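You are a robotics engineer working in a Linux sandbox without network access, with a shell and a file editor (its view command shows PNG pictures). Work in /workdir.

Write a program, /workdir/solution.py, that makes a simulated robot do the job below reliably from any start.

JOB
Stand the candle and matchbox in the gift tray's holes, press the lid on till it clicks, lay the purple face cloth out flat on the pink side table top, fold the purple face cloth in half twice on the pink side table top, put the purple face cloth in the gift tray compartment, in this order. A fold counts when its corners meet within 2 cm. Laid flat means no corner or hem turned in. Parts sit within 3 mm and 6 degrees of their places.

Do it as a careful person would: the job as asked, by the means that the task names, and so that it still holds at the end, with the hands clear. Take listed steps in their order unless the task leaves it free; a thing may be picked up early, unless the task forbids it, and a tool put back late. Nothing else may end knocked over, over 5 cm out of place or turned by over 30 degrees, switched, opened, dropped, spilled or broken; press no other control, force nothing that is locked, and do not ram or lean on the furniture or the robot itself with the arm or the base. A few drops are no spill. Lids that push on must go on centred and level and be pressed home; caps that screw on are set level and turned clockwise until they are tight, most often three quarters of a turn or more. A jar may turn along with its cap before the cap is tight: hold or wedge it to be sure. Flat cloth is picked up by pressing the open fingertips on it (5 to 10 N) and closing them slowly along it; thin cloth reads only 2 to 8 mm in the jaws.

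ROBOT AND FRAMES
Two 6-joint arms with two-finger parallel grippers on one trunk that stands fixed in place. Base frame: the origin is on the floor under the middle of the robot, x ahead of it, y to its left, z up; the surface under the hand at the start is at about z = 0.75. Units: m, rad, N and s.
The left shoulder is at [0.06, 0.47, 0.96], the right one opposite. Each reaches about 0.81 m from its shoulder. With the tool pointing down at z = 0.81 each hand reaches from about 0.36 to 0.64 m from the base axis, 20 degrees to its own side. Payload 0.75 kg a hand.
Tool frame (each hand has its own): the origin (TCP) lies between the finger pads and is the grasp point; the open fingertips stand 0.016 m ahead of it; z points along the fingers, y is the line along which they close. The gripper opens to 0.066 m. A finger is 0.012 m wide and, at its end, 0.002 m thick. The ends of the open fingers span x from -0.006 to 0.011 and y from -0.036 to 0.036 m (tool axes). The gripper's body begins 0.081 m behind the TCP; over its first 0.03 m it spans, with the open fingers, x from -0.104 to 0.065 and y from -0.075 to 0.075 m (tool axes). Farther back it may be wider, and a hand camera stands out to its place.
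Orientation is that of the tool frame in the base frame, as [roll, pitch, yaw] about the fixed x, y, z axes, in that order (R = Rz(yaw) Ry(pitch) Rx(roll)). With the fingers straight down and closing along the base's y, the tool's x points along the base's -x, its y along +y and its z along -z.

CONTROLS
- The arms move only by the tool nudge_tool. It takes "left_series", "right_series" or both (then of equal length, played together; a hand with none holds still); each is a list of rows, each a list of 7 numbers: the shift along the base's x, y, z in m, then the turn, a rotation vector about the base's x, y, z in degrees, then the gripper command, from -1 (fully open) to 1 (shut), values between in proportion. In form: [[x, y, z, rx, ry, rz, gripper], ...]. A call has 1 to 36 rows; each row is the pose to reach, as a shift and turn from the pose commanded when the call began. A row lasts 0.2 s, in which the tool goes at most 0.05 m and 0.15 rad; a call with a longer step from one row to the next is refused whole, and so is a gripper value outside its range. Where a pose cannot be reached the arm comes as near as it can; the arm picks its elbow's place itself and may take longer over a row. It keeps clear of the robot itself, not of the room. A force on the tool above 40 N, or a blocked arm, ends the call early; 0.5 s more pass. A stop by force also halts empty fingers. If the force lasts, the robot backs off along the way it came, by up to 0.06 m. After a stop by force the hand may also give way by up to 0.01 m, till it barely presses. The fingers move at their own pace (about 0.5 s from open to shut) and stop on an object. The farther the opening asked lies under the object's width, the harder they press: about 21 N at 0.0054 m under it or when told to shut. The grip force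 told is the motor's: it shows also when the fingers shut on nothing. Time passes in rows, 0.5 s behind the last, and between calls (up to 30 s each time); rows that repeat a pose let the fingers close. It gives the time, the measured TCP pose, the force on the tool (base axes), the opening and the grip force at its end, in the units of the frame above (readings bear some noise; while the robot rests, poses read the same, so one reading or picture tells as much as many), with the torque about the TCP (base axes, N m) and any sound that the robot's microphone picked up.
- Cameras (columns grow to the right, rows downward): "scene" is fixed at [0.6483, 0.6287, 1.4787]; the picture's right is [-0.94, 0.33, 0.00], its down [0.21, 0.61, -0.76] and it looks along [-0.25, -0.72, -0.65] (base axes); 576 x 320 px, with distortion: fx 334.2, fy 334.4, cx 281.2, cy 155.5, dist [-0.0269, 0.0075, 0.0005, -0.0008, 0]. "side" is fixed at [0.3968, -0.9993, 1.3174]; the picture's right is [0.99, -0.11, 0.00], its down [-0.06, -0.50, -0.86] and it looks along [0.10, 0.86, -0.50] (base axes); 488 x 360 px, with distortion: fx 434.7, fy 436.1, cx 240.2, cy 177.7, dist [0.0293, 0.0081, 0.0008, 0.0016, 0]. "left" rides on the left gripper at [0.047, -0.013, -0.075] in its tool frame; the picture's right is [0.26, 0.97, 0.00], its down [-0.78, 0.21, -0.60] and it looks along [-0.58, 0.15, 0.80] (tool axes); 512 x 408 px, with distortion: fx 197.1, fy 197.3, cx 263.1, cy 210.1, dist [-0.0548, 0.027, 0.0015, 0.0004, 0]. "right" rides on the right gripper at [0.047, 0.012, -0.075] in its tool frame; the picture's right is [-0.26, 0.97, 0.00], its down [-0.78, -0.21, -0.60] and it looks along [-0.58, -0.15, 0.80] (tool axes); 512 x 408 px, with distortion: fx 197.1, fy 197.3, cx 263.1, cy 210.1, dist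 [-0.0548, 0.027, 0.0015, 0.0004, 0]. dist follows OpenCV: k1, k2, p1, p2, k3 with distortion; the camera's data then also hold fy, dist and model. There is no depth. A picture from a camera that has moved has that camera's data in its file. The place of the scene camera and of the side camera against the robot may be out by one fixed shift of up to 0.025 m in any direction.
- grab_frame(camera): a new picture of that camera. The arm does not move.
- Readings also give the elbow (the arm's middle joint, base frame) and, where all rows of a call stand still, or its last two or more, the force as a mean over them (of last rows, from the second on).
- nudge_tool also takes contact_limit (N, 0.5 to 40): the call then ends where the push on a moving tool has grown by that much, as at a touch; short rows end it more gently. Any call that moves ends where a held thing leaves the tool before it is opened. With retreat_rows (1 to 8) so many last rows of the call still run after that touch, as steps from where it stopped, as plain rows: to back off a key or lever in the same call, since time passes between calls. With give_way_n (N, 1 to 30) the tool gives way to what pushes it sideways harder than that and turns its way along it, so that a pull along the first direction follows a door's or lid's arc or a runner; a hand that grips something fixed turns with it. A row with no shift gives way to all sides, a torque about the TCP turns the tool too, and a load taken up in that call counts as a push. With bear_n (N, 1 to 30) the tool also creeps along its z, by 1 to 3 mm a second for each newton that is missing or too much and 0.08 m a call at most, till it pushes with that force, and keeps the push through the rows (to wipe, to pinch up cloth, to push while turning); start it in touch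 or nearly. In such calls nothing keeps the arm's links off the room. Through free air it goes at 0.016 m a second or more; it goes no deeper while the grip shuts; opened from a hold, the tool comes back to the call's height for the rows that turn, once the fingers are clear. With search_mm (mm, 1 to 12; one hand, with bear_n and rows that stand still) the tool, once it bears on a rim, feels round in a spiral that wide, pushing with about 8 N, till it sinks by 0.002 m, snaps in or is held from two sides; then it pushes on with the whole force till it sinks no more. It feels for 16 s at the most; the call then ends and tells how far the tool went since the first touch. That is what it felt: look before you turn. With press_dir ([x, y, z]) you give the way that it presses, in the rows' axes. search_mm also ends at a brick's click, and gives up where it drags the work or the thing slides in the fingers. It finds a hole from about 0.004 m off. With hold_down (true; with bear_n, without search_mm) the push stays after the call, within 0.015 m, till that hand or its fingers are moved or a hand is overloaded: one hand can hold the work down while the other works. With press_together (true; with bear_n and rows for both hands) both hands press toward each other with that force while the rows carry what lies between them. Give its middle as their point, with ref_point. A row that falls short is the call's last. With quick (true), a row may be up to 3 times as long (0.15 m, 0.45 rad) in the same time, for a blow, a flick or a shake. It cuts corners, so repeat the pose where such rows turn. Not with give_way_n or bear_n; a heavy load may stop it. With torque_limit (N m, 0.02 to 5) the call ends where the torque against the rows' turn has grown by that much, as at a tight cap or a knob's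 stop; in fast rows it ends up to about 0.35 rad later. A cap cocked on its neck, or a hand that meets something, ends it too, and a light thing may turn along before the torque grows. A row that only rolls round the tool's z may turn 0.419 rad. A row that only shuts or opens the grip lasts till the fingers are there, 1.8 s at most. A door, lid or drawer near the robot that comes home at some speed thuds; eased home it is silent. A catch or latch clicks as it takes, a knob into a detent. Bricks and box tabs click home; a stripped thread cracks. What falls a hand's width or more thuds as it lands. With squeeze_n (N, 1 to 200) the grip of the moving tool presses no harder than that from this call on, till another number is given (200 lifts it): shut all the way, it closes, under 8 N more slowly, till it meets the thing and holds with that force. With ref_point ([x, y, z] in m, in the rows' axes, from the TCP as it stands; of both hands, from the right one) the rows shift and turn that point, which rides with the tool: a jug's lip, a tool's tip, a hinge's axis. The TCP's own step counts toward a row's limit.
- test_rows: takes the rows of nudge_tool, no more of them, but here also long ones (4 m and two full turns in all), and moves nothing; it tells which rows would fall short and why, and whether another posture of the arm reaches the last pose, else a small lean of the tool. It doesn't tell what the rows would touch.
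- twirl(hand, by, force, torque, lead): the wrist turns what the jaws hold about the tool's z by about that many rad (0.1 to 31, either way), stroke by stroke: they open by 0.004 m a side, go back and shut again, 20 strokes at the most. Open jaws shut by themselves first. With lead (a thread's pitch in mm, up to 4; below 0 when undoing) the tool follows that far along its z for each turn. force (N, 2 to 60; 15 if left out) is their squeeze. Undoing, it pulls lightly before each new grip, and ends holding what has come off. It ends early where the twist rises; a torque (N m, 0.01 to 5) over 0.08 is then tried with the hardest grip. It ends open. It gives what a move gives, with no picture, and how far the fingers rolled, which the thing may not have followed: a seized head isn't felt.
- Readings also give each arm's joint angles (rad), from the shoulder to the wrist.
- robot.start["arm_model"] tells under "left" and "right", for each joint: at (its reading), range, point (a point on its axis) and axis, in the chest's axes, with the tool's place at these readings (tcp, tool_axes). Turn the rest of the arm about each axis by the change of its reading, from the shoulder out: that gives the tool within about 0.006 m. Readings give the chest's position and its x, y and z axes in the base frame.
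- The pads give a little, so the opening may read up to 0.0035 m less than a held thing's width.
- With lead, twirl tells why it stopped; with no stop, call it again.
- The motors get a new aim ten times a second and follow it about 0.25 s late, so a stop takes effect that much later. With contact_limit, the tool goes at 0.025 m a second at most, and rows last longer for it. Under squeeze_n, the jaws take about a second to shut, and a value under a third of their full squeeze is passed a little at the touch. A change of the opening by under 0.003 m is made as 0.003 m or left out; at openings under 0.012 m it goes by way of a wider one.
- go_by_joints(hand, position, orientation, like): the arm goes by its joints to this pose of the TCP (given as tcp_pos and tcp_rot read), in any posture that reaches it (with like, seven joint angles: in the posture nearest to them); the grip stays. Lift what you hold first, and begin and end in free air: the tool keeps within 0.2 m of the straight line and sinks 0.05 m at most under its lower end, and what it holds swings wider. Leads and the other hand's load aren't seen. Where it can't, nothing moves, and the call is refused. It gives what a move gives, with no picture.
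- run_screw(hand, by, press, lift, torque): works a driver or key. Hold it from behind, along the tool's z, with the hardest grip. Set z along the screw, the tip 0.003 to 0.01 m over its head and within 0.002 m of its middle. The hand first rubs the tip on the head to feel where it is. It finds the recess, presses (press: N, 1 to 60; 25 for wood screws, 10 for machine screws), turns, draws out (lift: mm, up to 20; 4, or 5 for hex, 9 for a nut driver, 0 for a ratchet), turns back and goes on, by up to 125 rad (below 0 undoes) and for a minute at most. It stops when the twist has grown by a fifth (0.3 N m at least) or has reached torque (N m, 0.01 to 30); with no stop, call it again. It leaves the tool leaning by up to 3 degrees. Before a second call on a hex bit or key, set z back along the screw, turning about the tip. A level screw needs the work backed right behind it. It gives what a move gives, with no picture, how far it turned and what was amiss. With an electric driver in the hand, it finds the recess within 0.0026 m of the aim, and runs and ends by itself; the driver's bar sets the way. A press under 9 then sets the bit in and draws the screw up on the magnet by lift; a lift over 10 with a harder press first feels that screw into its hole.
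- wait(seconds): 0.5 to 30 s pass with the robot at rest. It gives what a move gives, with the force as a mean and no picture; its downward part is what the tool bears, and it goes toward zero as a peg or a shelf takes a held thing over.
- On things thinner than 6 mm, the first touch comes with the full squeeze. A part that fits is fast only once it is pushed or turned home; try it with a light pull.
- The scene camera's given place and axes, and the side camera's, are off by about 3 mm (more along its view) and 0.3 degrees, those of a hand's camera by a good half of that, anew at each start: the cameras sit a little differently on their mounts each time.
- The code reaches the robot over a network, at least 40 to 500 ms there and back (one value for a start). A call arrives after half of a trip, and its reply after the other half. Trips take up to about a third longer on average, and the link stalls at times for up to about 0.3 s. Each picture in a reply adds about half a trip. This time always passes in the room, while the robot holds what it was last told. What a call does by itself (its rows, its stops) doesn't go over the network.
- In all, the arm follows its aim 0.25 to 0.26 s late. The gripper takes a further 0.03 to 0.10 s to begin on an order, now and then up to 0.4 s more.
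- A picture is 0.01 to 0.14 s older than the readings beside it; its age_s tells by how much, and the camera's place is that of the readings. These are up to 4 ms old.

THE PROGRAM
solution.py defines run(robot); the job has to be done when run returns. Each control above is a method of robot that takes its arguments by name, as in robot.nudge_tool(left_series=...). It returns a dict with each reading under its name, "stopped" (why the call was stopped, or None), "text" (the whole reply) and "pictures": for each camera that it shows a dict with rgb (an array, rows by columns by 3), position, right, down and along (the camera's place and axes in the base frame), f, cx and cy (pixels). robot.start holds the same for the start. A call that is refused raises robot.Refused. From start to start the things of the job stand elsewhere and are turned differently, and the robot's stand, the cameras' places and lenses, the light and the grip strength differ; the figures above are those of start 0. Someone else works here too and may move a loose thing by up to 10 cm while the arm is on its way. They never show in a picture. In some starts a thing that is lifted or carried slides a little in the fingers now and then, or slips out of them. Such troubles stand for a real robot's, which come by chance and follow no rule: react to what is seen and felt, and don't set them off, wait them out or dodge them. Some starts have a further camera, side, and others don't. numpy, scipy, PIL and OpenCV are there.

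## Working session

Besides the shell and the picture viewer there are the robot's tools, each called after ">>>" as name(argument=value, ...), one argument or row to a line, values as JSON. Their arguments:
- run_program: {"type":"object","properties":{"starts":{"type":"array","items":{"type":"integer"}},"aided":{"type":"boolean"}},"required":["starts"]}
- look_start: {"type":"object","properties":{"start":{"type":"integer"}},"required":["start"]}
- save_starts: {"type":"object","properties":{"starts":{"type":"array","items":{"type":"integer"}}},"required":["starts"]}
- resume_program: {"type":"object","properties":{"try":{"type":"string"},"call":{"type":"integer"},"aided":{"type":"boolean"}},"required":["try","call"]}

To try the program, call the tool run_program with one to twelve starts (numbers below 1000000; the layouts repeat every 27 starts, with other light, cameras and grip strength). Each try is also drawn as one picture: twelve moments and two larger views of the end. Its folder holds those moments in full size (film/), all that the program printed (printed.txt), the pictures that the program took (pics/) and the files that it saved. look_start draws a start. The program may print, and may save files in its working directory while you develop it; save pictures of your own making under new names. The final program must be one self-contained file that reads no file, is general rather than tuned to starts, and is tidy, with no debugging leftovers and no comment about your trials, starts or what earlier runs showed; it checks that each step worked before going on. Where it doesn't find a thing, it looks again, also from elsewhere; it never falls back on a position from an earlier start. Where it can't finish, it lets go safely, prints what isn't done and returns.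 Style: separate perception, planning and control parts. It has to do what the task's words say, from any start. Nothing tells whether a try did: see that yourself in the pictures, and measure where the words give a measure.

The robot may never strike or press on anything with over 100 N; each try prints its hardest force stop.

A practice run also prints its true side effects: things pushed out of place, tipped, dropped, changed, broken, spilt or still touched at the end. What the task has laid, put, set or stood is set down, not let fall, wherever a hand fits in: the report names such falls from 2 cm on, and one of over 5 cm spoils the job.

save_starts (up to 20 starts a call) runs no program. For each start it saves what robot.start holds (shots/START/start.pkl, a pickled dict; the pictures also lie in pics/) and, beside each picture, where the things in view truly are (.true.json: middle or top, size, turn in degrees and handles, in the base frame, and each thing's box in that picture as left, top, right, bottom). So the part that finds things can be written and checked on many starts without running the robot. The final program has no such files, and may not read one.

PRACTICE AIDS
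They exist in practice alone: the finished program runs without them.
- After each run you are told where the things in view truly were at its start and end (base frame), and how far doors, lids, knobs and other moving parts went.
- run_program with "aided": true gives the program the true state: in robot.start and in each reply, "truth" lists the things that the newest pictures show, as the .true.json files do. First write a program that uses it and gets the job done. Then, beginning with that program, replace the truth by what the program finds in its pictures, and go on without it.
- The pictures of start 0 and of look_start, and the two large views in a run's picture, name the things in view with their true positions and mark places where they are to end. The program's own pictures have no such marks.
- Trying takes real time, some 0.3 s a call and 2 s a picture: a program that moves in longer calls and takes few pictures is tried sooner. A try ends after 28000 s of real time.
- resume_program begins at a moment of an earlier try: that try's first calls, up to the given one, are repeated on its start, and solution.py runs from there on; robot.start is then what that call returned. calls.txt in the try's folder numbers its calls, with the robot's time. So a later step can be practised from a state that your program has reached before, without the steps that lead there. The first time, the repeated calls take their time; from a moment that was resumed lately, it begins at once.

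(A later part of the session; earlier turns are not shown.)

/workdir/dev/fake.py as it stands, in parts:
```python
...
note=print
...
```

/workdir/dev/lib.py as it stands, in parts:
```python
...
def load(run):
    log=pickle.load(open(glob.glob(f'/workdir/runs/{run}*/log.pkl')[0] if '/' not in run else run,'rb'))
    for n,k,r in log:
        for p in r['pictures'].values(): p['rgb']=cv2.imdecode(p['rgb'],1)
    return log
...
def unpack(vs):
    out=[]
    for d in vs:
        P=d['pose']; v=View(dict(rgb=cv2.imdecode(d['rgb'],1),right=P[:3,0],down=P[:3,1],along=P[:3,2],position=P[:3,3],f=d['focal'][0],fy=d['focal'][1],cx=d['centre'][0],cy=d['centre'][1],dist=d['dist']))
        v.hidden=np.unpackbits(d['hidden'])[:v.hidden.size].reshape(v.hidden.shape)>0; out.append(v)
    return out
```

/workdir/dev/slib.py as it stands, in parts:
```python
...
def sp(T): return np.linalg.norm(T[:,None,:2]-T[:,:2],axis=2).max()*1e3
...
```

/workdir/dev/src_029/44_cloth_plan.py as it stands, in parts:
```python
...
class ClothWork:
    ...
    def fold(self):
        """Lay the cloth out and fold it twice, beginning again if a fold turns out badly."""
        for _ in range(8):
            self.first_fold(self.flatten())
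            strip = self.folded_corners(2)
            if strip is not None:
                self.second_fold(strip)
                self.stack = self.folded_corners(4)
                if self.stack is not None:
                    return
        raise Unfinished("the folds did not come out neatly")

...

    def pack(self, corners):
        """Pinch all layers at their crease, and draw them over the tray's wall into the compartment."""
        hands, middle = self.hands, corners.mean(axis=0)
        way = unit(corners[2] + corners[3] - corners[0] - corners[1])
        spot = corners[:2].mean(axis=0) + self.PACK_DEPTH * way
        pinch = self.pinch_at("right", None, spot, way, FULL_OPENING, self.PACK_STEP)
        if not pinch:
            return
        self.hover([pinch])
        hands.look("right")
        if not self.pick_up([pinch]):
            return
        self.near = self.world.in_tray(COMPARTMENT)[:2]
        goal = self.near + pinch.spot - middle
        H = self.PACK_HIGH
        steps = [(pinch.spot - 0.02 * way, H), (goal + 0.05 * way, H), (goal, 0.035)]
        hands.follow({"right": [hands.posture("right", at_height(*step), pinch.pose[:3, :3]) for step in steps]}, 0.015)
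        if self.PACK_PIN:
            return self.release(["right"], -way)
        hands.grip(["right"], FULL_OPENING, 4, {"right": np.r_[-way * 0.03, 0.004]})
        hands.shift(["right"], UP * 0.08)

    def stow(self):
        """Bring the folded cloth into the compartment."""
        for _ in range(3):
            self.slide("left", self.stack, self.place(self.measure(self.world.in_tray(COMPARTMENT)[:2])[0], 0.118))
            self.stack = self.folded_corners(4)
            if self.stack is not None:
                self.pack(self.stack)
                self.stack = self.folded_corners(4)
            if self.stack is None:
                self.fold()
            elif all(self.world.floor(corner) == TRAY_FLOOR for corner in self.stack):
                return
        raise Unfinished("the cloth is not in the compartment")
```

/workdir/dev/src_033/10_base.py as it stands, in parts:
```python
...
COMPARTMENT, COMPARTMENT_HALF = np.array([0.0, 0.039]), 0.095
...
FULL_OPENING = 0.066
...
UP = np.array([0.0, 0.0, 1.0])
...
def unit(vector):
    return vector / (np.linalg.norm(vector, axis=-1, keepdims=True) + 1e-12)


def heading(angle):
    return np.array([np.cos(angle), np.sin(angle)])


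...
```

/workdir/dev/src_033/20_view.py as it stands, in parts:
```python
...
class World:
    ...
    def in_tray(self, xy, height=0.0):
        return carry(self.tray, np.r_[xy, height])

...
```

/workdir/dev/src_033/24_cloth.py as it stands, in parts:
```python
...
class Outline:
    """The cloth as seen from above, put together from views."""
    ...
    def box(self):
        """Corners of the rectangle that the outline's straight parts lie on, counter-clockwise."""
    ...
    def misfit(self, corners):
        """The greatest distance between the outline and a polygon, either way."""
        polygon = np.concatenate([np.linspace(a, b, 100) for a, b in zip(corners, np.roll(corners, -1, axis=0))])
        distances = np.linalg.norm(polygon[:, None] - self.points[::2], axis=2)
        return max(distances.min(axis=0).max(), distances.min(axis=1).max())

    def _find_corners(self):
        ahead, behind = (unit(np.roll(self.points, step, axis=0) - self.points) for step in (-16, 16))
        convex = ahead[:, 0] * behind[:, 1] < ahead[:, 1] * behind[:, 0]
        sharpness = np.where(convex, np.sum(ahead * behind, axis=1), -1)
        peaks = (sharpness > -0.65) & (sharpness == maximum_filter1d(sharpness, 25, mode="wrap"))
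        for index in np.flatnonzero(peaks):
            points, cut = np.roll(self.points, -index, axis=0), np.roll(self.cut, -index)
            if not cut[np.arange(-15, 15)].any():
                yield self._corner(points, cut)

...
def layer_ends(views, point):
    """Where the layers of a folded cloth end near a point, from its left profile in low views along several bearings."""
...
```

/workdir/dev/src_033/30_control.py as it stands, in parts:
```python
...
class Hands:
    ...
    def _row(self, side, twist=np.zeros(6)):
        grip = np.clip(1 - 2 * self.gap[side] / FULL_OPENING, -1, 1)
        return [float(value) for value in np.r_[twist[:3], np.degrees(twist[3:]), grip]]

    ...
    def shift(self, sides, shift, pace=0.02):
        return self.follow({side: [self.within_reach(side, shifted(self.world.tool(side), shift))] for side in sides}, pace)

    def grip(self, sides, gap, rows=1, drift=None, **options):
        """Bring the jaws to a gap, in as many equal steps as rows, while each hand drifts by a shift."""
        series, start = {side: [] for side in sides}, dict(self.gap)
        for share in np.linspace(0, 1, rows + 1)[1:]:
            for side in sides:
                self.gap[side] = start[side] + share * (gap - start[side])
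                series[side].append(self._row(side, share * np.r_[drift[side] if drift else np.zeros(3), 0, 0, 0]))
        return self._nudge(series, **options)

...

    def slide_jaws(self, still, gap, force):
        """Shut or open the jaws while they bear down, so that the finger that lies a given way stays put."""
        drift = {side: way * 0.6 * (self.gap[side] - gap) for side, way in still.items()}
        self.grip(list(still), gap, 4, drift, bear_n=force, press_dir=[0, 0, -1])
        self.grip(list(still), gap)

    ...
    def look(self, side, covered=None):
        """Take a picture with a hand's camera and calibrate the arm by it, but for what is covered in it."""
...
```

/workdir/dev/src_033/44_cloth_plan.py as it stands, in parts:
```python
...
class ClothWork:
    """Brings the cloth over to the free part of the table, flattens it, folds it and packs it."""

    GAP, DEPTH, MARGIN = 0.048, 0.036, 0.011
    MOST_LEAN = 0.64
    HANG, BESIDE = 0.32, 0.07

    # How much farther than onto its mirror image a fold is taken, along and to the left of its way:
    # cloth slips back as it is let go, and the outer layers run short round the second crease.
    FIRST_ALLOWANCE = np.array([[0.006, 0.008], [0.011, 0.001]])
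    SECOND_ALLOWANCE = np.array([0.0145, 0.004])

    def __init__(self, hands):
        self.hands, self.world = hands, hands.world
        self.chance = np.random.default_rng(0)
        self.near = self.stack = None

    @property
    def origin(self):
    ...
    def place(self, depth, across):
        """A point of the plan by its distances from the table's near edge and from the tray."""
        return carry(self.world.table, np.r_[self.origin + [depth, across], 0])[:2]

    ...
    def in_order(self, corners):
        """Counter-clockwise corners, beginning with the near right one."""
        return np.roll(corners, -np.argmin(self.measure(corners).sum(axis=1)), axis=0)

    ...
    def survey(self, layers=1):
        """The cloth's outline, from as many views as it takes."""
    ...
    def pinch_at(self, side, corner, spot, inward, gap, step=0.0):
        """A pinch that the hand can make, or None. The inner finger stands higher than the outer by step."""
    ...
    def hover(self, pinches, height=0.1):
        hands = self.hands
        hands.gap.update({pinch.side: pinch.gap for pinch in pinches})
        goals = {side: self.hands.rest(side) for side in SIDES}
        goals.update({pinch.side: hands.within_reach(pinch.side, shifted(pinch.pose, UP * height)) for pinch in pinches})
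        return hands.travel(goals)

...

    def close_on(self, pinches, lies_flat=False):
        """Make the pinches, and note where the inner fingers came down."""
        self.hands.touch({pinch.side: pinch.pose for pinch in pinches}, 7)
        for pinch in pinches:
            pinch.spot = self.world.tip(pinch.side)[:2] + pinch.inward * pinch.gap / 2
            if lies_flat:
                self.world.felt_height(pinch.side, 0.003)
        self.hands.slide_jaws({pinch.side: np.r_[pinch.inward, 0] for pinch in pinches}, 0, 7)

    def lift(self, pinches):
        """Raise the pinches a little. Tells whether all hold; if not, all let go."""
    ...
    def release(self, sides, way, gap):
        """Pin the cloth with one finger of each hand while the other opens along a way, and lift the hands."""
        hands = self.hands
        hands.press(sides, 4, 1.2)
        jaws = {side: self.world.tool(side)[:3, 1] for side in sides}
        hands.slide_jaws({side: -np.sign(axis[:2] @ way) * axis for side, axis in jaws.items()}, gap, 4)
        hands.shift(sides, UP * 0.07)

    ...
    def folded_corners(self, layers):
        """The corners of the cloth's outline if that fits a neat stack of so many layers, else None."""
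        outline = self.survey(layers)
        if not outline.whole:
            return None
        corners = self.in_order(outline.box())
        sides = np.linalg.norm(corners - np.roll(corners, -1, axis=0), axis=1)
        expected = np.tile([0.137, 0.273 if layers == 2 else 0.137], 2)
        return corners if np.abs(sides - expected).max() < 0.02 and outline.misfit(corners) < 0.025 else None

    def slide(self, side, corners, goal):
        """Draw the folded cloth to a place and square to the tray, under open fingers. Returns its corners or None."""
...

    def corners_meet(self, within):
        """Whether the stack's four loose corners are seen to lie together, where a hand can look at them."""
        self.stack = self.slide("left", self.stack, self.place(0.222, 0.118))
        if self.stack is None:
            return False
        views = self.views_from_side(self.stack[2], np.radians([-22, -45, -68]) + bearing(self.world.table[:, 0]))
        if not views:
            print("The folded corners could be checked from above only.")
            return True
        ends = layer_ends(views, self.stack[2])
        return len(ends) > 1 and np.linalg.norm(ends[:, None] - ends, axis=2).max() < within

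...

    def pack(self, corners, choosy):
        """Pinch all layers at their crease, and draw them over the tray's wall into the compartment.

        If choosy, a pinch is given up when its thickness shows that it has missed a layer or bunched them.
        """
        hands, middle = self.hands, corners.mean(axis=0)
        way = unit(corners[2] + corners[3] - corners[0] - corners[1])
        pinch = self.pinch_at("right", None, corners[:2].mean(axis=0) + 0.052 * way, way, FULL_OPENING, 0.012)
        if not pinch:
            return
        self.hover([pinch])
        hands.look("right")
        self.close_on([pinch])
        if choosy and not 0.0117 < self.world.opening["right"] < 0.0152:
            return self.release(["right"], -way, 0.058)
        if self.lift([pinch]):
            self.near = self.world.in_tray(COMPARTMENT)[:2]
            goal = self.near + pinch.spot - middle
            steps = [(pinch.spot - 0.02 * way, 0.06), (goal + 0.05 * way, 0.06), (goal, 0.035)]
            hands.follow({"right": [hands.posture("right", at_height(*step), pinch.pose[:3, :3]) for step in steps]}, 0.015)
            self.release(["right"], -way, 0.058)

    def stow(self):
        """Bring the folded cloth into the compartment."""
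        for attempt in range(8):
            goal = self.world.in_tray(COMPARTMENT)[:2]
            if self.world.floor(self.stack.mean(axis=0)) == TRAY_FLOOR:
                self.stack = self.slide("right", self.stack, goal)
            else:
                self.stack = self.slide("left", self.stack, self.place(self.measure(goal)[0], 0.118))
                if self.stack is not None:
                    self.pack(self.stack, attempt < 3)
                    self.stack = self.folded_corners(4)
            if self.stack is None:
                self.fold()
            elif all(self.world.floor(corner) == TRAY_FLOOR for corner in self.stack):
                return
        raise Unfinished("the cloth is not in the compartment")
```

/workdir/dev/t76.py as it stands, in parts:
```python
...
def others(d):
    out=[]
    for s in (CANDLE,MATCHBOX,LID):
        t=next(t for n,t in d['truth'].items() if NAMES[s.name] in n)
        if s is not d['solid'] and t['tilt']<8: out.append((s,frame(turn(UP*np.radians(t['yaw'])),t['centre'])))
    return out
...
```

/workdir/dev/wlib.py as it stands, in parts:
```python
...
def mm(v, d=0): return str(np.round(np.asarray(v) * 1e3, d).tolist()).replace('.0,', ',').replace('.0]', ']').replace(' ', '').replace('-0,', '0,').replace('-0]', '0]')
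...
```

```bash
cd /workdir; python3 - <<'E'
p='dev/src/30_control.py'; s=open(p).read()
s=s.replace('''        """Bring the jaws to a gap, in as many equal steps as rows, while each hand drifts by a shift."""''','''        """Bring the jaws to a gap, in as many equal steps as rows, while each hand drifts by a twist."""''')
s=s.replace("series[side].append(self._row(side, share * np.r_[drift[side] if drift else np.zeros(3), 0, 0, 0]))","series[side].append(self._row(side, share * (drift[side] if drift else np.zeros(6))))")
s=s.replace('''    def slide_jaws(self, still, gap, force):
        """Shut or open the jaws while they bear down, so that the finger that lies a given way stays put."""
        drift = {side: way * 0.6 * (self.gap[side] - gap) for side, way in still.items()}
''','''    def slide_jaws(self, still, gap, force, scoop=0.0):
        """Shut or open the jaws while they bear down, so that the finger that lies a given way stays put.

        The hand may turn by the angle scoop meanwhile, which keeps the other finger low.
        """
        drift = {side: np.r_[way * (0.6 * (self.gap[side] - gap) - 0.03 * scoop), scoop * np.cross(way, UP)]
                 for side, way in still.items()}
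''')
open(p,'w').write(s)
p='dev/src/44_cloth_plan.py'; s=open(p).read()
s=s.replace("FIRST_ALLOWANCE = np.array([[0.006, 0.008], [0.011, 0.001]])","FIRST_ALLOWANCE = np.array([[0.005, 0.010], [0.011, 0.003]])")
s=s.replace("SECOND_ALLOWANCE = np.array([0.0145, 0.004])","SECOND_ALLOWANCE = np.array([0.0125, 0.002])")
s=s.replace("def close_on(self, pinches, lies_flat=False):","def close_on(self, pinches, lies_flat=False, scoop=0.0):")
s=s.replace("for pinch in pinches}, 0, 7)","for pinch in pinches}, 0, 7, scoop)")
s=s.replace("self.near = self.stack = None","self.near = self.outline = self.stack = None")
s=s.replace('''        outline = self.survey(layers)
        if not outline.whole:
            return None
        corners = self.in_order(outline.box())
        sides = np.linalg.norm(corners - np.roll(corners, -1, axis=0), axis=1)
        expected''','''        outline = self.outline = self.survey(layers)
        if not outline.whole:
            return None
        corners = self.in_order(outline.box())
        sides = np.linalg.norm(corners - np.roll(corners, -1, axis=0), axis=1)
        expected''')
s=s.replace('''    def corners_meet(self, within):
        """Whether the stack's four loose corners are seen to lie together, where a hand can look at them."""
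        self.stack = self.slide("left", self.stack, self.place(0.222, 0.118))
        if self.stack is None:
            return False
''','''    def looks_neat(self, within):
        """Whether the stack shows one clean loose corner from above, and no layers jut out over the others."""
        crease, loose, beside = self.stack[1:]
        return (self.outline.misfit(self.stack) < 0.8 * within and np.linalg.norm(loose - crease) < 0.141 + within / 2
                and self.outline.bluntness(loose, loose - crease, loose - beside) < 1.5 * within)

    def corners_meet(self, within):
        """Whether the stack's four loose corners are seen to lie together, where a hand can look at them."""
        self.stack = self.slide("left", self.stack, self.place(0.222, 0.118))
        if self.stack is None or not self.looks_neat(within):
            return False
''')
s=s.replace("return len(ends) > 1 and np.linalg.norm(ends[:, None] - ends, axis=2).max() < within","return len(ends) > 1 and pdist(ends).max() < within")
old=s[s.index("    def pack(self, corners, choosy):"):s.index("        if self.lift([pinch]):\n            self.near = self.world.in_tray(COMPARTMENT)[:2]")]
new='''    def pack(self, corners):
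        """Scoop up all layers at their crease, and draw them over the tray's wall into the compartment."""
        hands, middle = self.hands, corners.mean(axis=0)
        way = unit(corners[2] + corners[3] - corners[0] - corners[1])
        pinch = self.pinch_at("right", None, corners[:2].mean(axis=0) + self.DEPTH * way, way, FULL_OPENING, 0.013)
        if not pinch:
            return
        self.hover([pinch])
        hands.look("right")
        self.close_on([pinch], scoop=0.15)
        if self.world.opening["right"] < 0.0068:
            return self.release(["right"], -way, 0.058)
'''
s=s.replace(old,new).replace("for attempt in range(8):\n            goal = self.world.in_tray","for _ in range(8):\n            goal = self.world.in_tray").replace("self.pack(self.stack, attempt < 3)","self.pack(self.stack)")
open(p,'w').write(s)
p='dev/src/24_cloth.py'; s=open(p).read()
s=s.replace('''    def _find_corners(self):''','''    def bluntness(self, corner, first, second):
        """How far apart the outline's outermost points lie near a corner, in directions between two given ones."""
        near = self.points[np.linalg.norm(self.points - corner, axis=1) < 0.04]
        directions = heading(np.radians(np.linspace(22, 68, 9))).T @ unit(np.array([first, second]))
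        return pdist(near[np.argmax(near @ directions.T, axis=0)]).max()

    def _find_corners(self):''')
open(p,'w').write(s)
E
sed -n 1,50p dev/src/10_base.py; grep -n "\.grip(" dev/src/*.py | grep -v "def " | cut -c1-150
```

```text
"""Pack a gift tray with two arms: candle, matchbox, lid, then a flattened and folded face cloth.

The file has four parts: geometry, perception, control and planning. The motors' readings are a
few degrees out, so every hand picture is also used to calibrate its arm against the edges of the
table and the tray. Planning and control work in these corrected poses (4 x 4 matrices, base frame).
"""
from copy import copy
from dataclasses import dataclass
from functools import cache
from itertools import product

import cv2
import numpy as np
from scipy.ndimage import gaussian_filter1d, map_coordinates, maximum_filter1d
from scipy.spatial.transform import Rotation

# Sizes of the things, in metres. The tray's frame has its y towards the compartment.
TABLE_Z = 0.75
TABLE_HALF = np.array([0.2605, 0.61])
TRAY_HALF = np.array([0.102, 0.141])
TRAY_HEIGHT = 0.0243
TRAY_FLOOR = 0.005
ROUND_HOLE, HOLE_RADIUS = np.array([0.0421, -0.0986]), 0.029
SLOT, SLOT_HALF = np.array([-0.0561, -0.0987]), np.array([0.0085, 0.0275])
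COMPARTMENT, COMPARTMENT_HALF = np.array([0.0, 0.039]), 0.095
CLOTH_SIDE = 0.27
CLOTH_THICKNESS = 0.004

# What the hands keep clear of: the front and the height of the robot's platform, and the parts
# of the table, in its frame, from an x and a y on, that hold other things up to a height.
PLATFORM = (0.205, 0.135)
CLUTTER = [(0.135, 0.075, 0.11), (0.09, 0.29, 0.13), (-0.3, 0.52, 0.06), (0.25, -1.0, 1.0)]

# The gripper, in its tool frame. A finger's outline is given for zero opening: both corners of
# its tip and a point on each of the two edges that lead back from them. The body's is one half.
FULL_OPENING = 0.066
FINGERTIP = np.array([0.003, 0.0, 0.016])
FINGER_END = np.array([[-0.004, 0.0, 0.015], [0.009, 0.0, 0.017]])
FINGER_OUTLINE = np.array([[8.25, 0.62, 17.96], [-0.64, -0.5, 14.93],
                           [18.75, 18.47, -29.87], [-17.28, 4.18, -30.08]]) / 1000
HAND_BODY = np.array([[0.065, 0.02], [0.02, 0.075], [-0.02, 0.075], [-0.055, 0.03], [-0.104, 0.02]])
SIDES = ("left", "right")
UP = np.array([0.0, 0.0, 1.0])


class Unfinished(Exception):
    """A step cannot be completed."""


# ======================================================================================
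dev/src/30_control.py:160:        self.grip(list(still), gap, 4, drift, bear_n=force, press_dir=[0, 0, -1])
dev/src/30_control.py:161:        self.grip(list(still), gap)
dev/src/42_part_plan.py:160:        hands.grip([side], 0, 3)
dev/src/42_part_plan.py:169:        self.hands.grip([self.SIDE], min(FULL_OPENING, width + 0.016), 3)
dev/src/42_part_plan.py:307:        hands.grip([side], 0)
dev/src/44_cloth_plan.py:173:        hands.grip(sides, gap)
dev/src/44_cloth_plan.py:259:        self.hands.grip(empty, 0.045)
dev/src/50_run.py:6:            hands.grip([side], FULL_OPENING, 3)
```

```bash
cd /workdir; sed -i 's/^from scipy.spatial.transform import Rotation/from scipy.spatial.distance import pdist\nfrom scipy.spatial.transform import Rotation/' dev/src/10_base.py; cat >> dev/wlib.py <<'E'
_neat, _meet = ClothWork.looks_neat, ClothWork.corners_meet
def _looks(s, within):
    s.neat = _neat(s, within); a, b, c = s.stack[1:]
    note('R' if not s.neat else 'TOP', 'top', mm([s.outline.misfit(s.stack), np.linalg.norm(b - a), s.outline.bluntness(b, b - a, b - c)])); return True
ClothWork.looks_neat = _looks
ClothWork.corners_meet = lambda s, within: _meet(s, within) and s.neat
E
python3 dev/build.py dev/wlib.py; cat dev/t38.py | head -50
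```

```text
2356 lines
exec(open('/workdir/dev/lib.py').read())
src=open('/workdir/dev/fake.py').read().replace("exec(open('/workdir/dev/xlib.py').read()); exec(open('/workdir/dev/ylib.py').read())","exec(open('/workdir/dev/xlib.py').read())")
exec(src); exec(open('/workdir/dev/wlib.py').read()); keep=lambda *a:DATA.append([0,0,0,{}]); START=0; __import__('os').chdir('/tmp')
w,hands=faked('017_start9'); pw=PartWork(hands)
for so in FITS:
    t=truth(so.name); pw.poses[so]=so.resting(t['centre'][:2],turn(UP*np.radians(t['yaw'])))
Sighting.track=lambda s,p,*a:p; Sighting.in_jaws=lambda s,p,*a:p; note=lambda *a:None
View.tray_match=1; P=dict(pw.poses); pw.take_stock(); pw.poses=P; pw.find=lambda so:pw.poses[so]
for so,wd in ((CANDLE,0.055),(MATCHBOX,0.014),(LID,0.056)):
    hands.robot.width=wd; print(pw.pick_up(so,pw.poses[so]),hands.robot.n); print(pw.put_in(so)); pw.let_go(so); print(pw.is_seated(so),hands.robot.n,hands.robot.short)
hands.robot.width=0.004; cw=ClothWork(hands); next(cw.find()); print(cw.near); o=cw.survey()
c=np.array([cw.place(*p) for p in ((0.025,0.04),(0.3,0.04),(0.3,0.31),(0.025,0.31))]); cw.idx=[0,1,2,3]; print(cw.has_room(c)); cw.first_fold(c); cw.folded_corners(2)
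c=np.array([cw.place(*p) for p in ((0.16,0.04),(0.3,0.04),(0.3,0.31),(0.16,0.31))]); cw.second_fold(c)
c=np.array([cw.place(*p) for p in ((0.16,0.17),(0.3,0.17),(0.3,0.31),(0.16,0.31))]); cw.stack=c; cw.folded_corners=lambda n:c-c.mean(0)+cw.near; print(cw.corners_meet(0.012)); cw.slide('left',c,cw.place(0.14,0.118)); c=c-c.mean(0)+cw.place(0.14,0.118); print(hands.robot.n); cw.pack(c,True); cw.pack(c,False); cw.slide('right',c-c.mean(0)+cw.near+0.02,cw.near); print(hands.robot.n); withdraw(hands); print(hands.robot.short)
```

```bash
cd /workdir; sed -i 's/cw.pack(c,True); cw.pack(c,False);/hands.robot.width=0.009; cw.pack(c);/; s/cw.stack=c; cw.folded_corners/cw.stack=c; cw.looks_neat=lambda w:True; cw.neat=True; cw.folded_corners/' dev/t38.py; python3 dev/t38.py 2>&1 | tail -8 | cut -c1-200; python3 - <<'E'
exec(open('/workdir/dev/slib.py').read())
R=pickle.load(open('/workdir/dev/folds.pkl','rb')); R.sort(key=lambda r:sp(r['T'])); out=[]
for r in R:
    cw=ClothWork.__new__(ClothWork); o=Outline.__new__(Outline); o.points=r['slid']['points']; cw.outline=o; cw.stack=r['slid']['box']
    out.append('%.0f%s%s'%(sp(r['T']),'' if cw.looks_neat(0.012) else 'T','' if sp(layer_ends(unpack(r['views']),r['box'][2]))<12 else 'S'))
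print(' '.join(out))
E
```

```text
True
True 108 []
[ 0.54 -0.5 ]
True
False
169
174
[]
5 5 8T 9 9 9 9 10T 11 11 11 11 11 12 12 12 12T 12 12 13 14 14S 14S 15 15 15TS 16S 16T 16T 16TS 16TS 17S 17S 17S 18S 19TS 19TS 20TS 20TS 21T 21TS 23TS 23TS 28TS 30T
```

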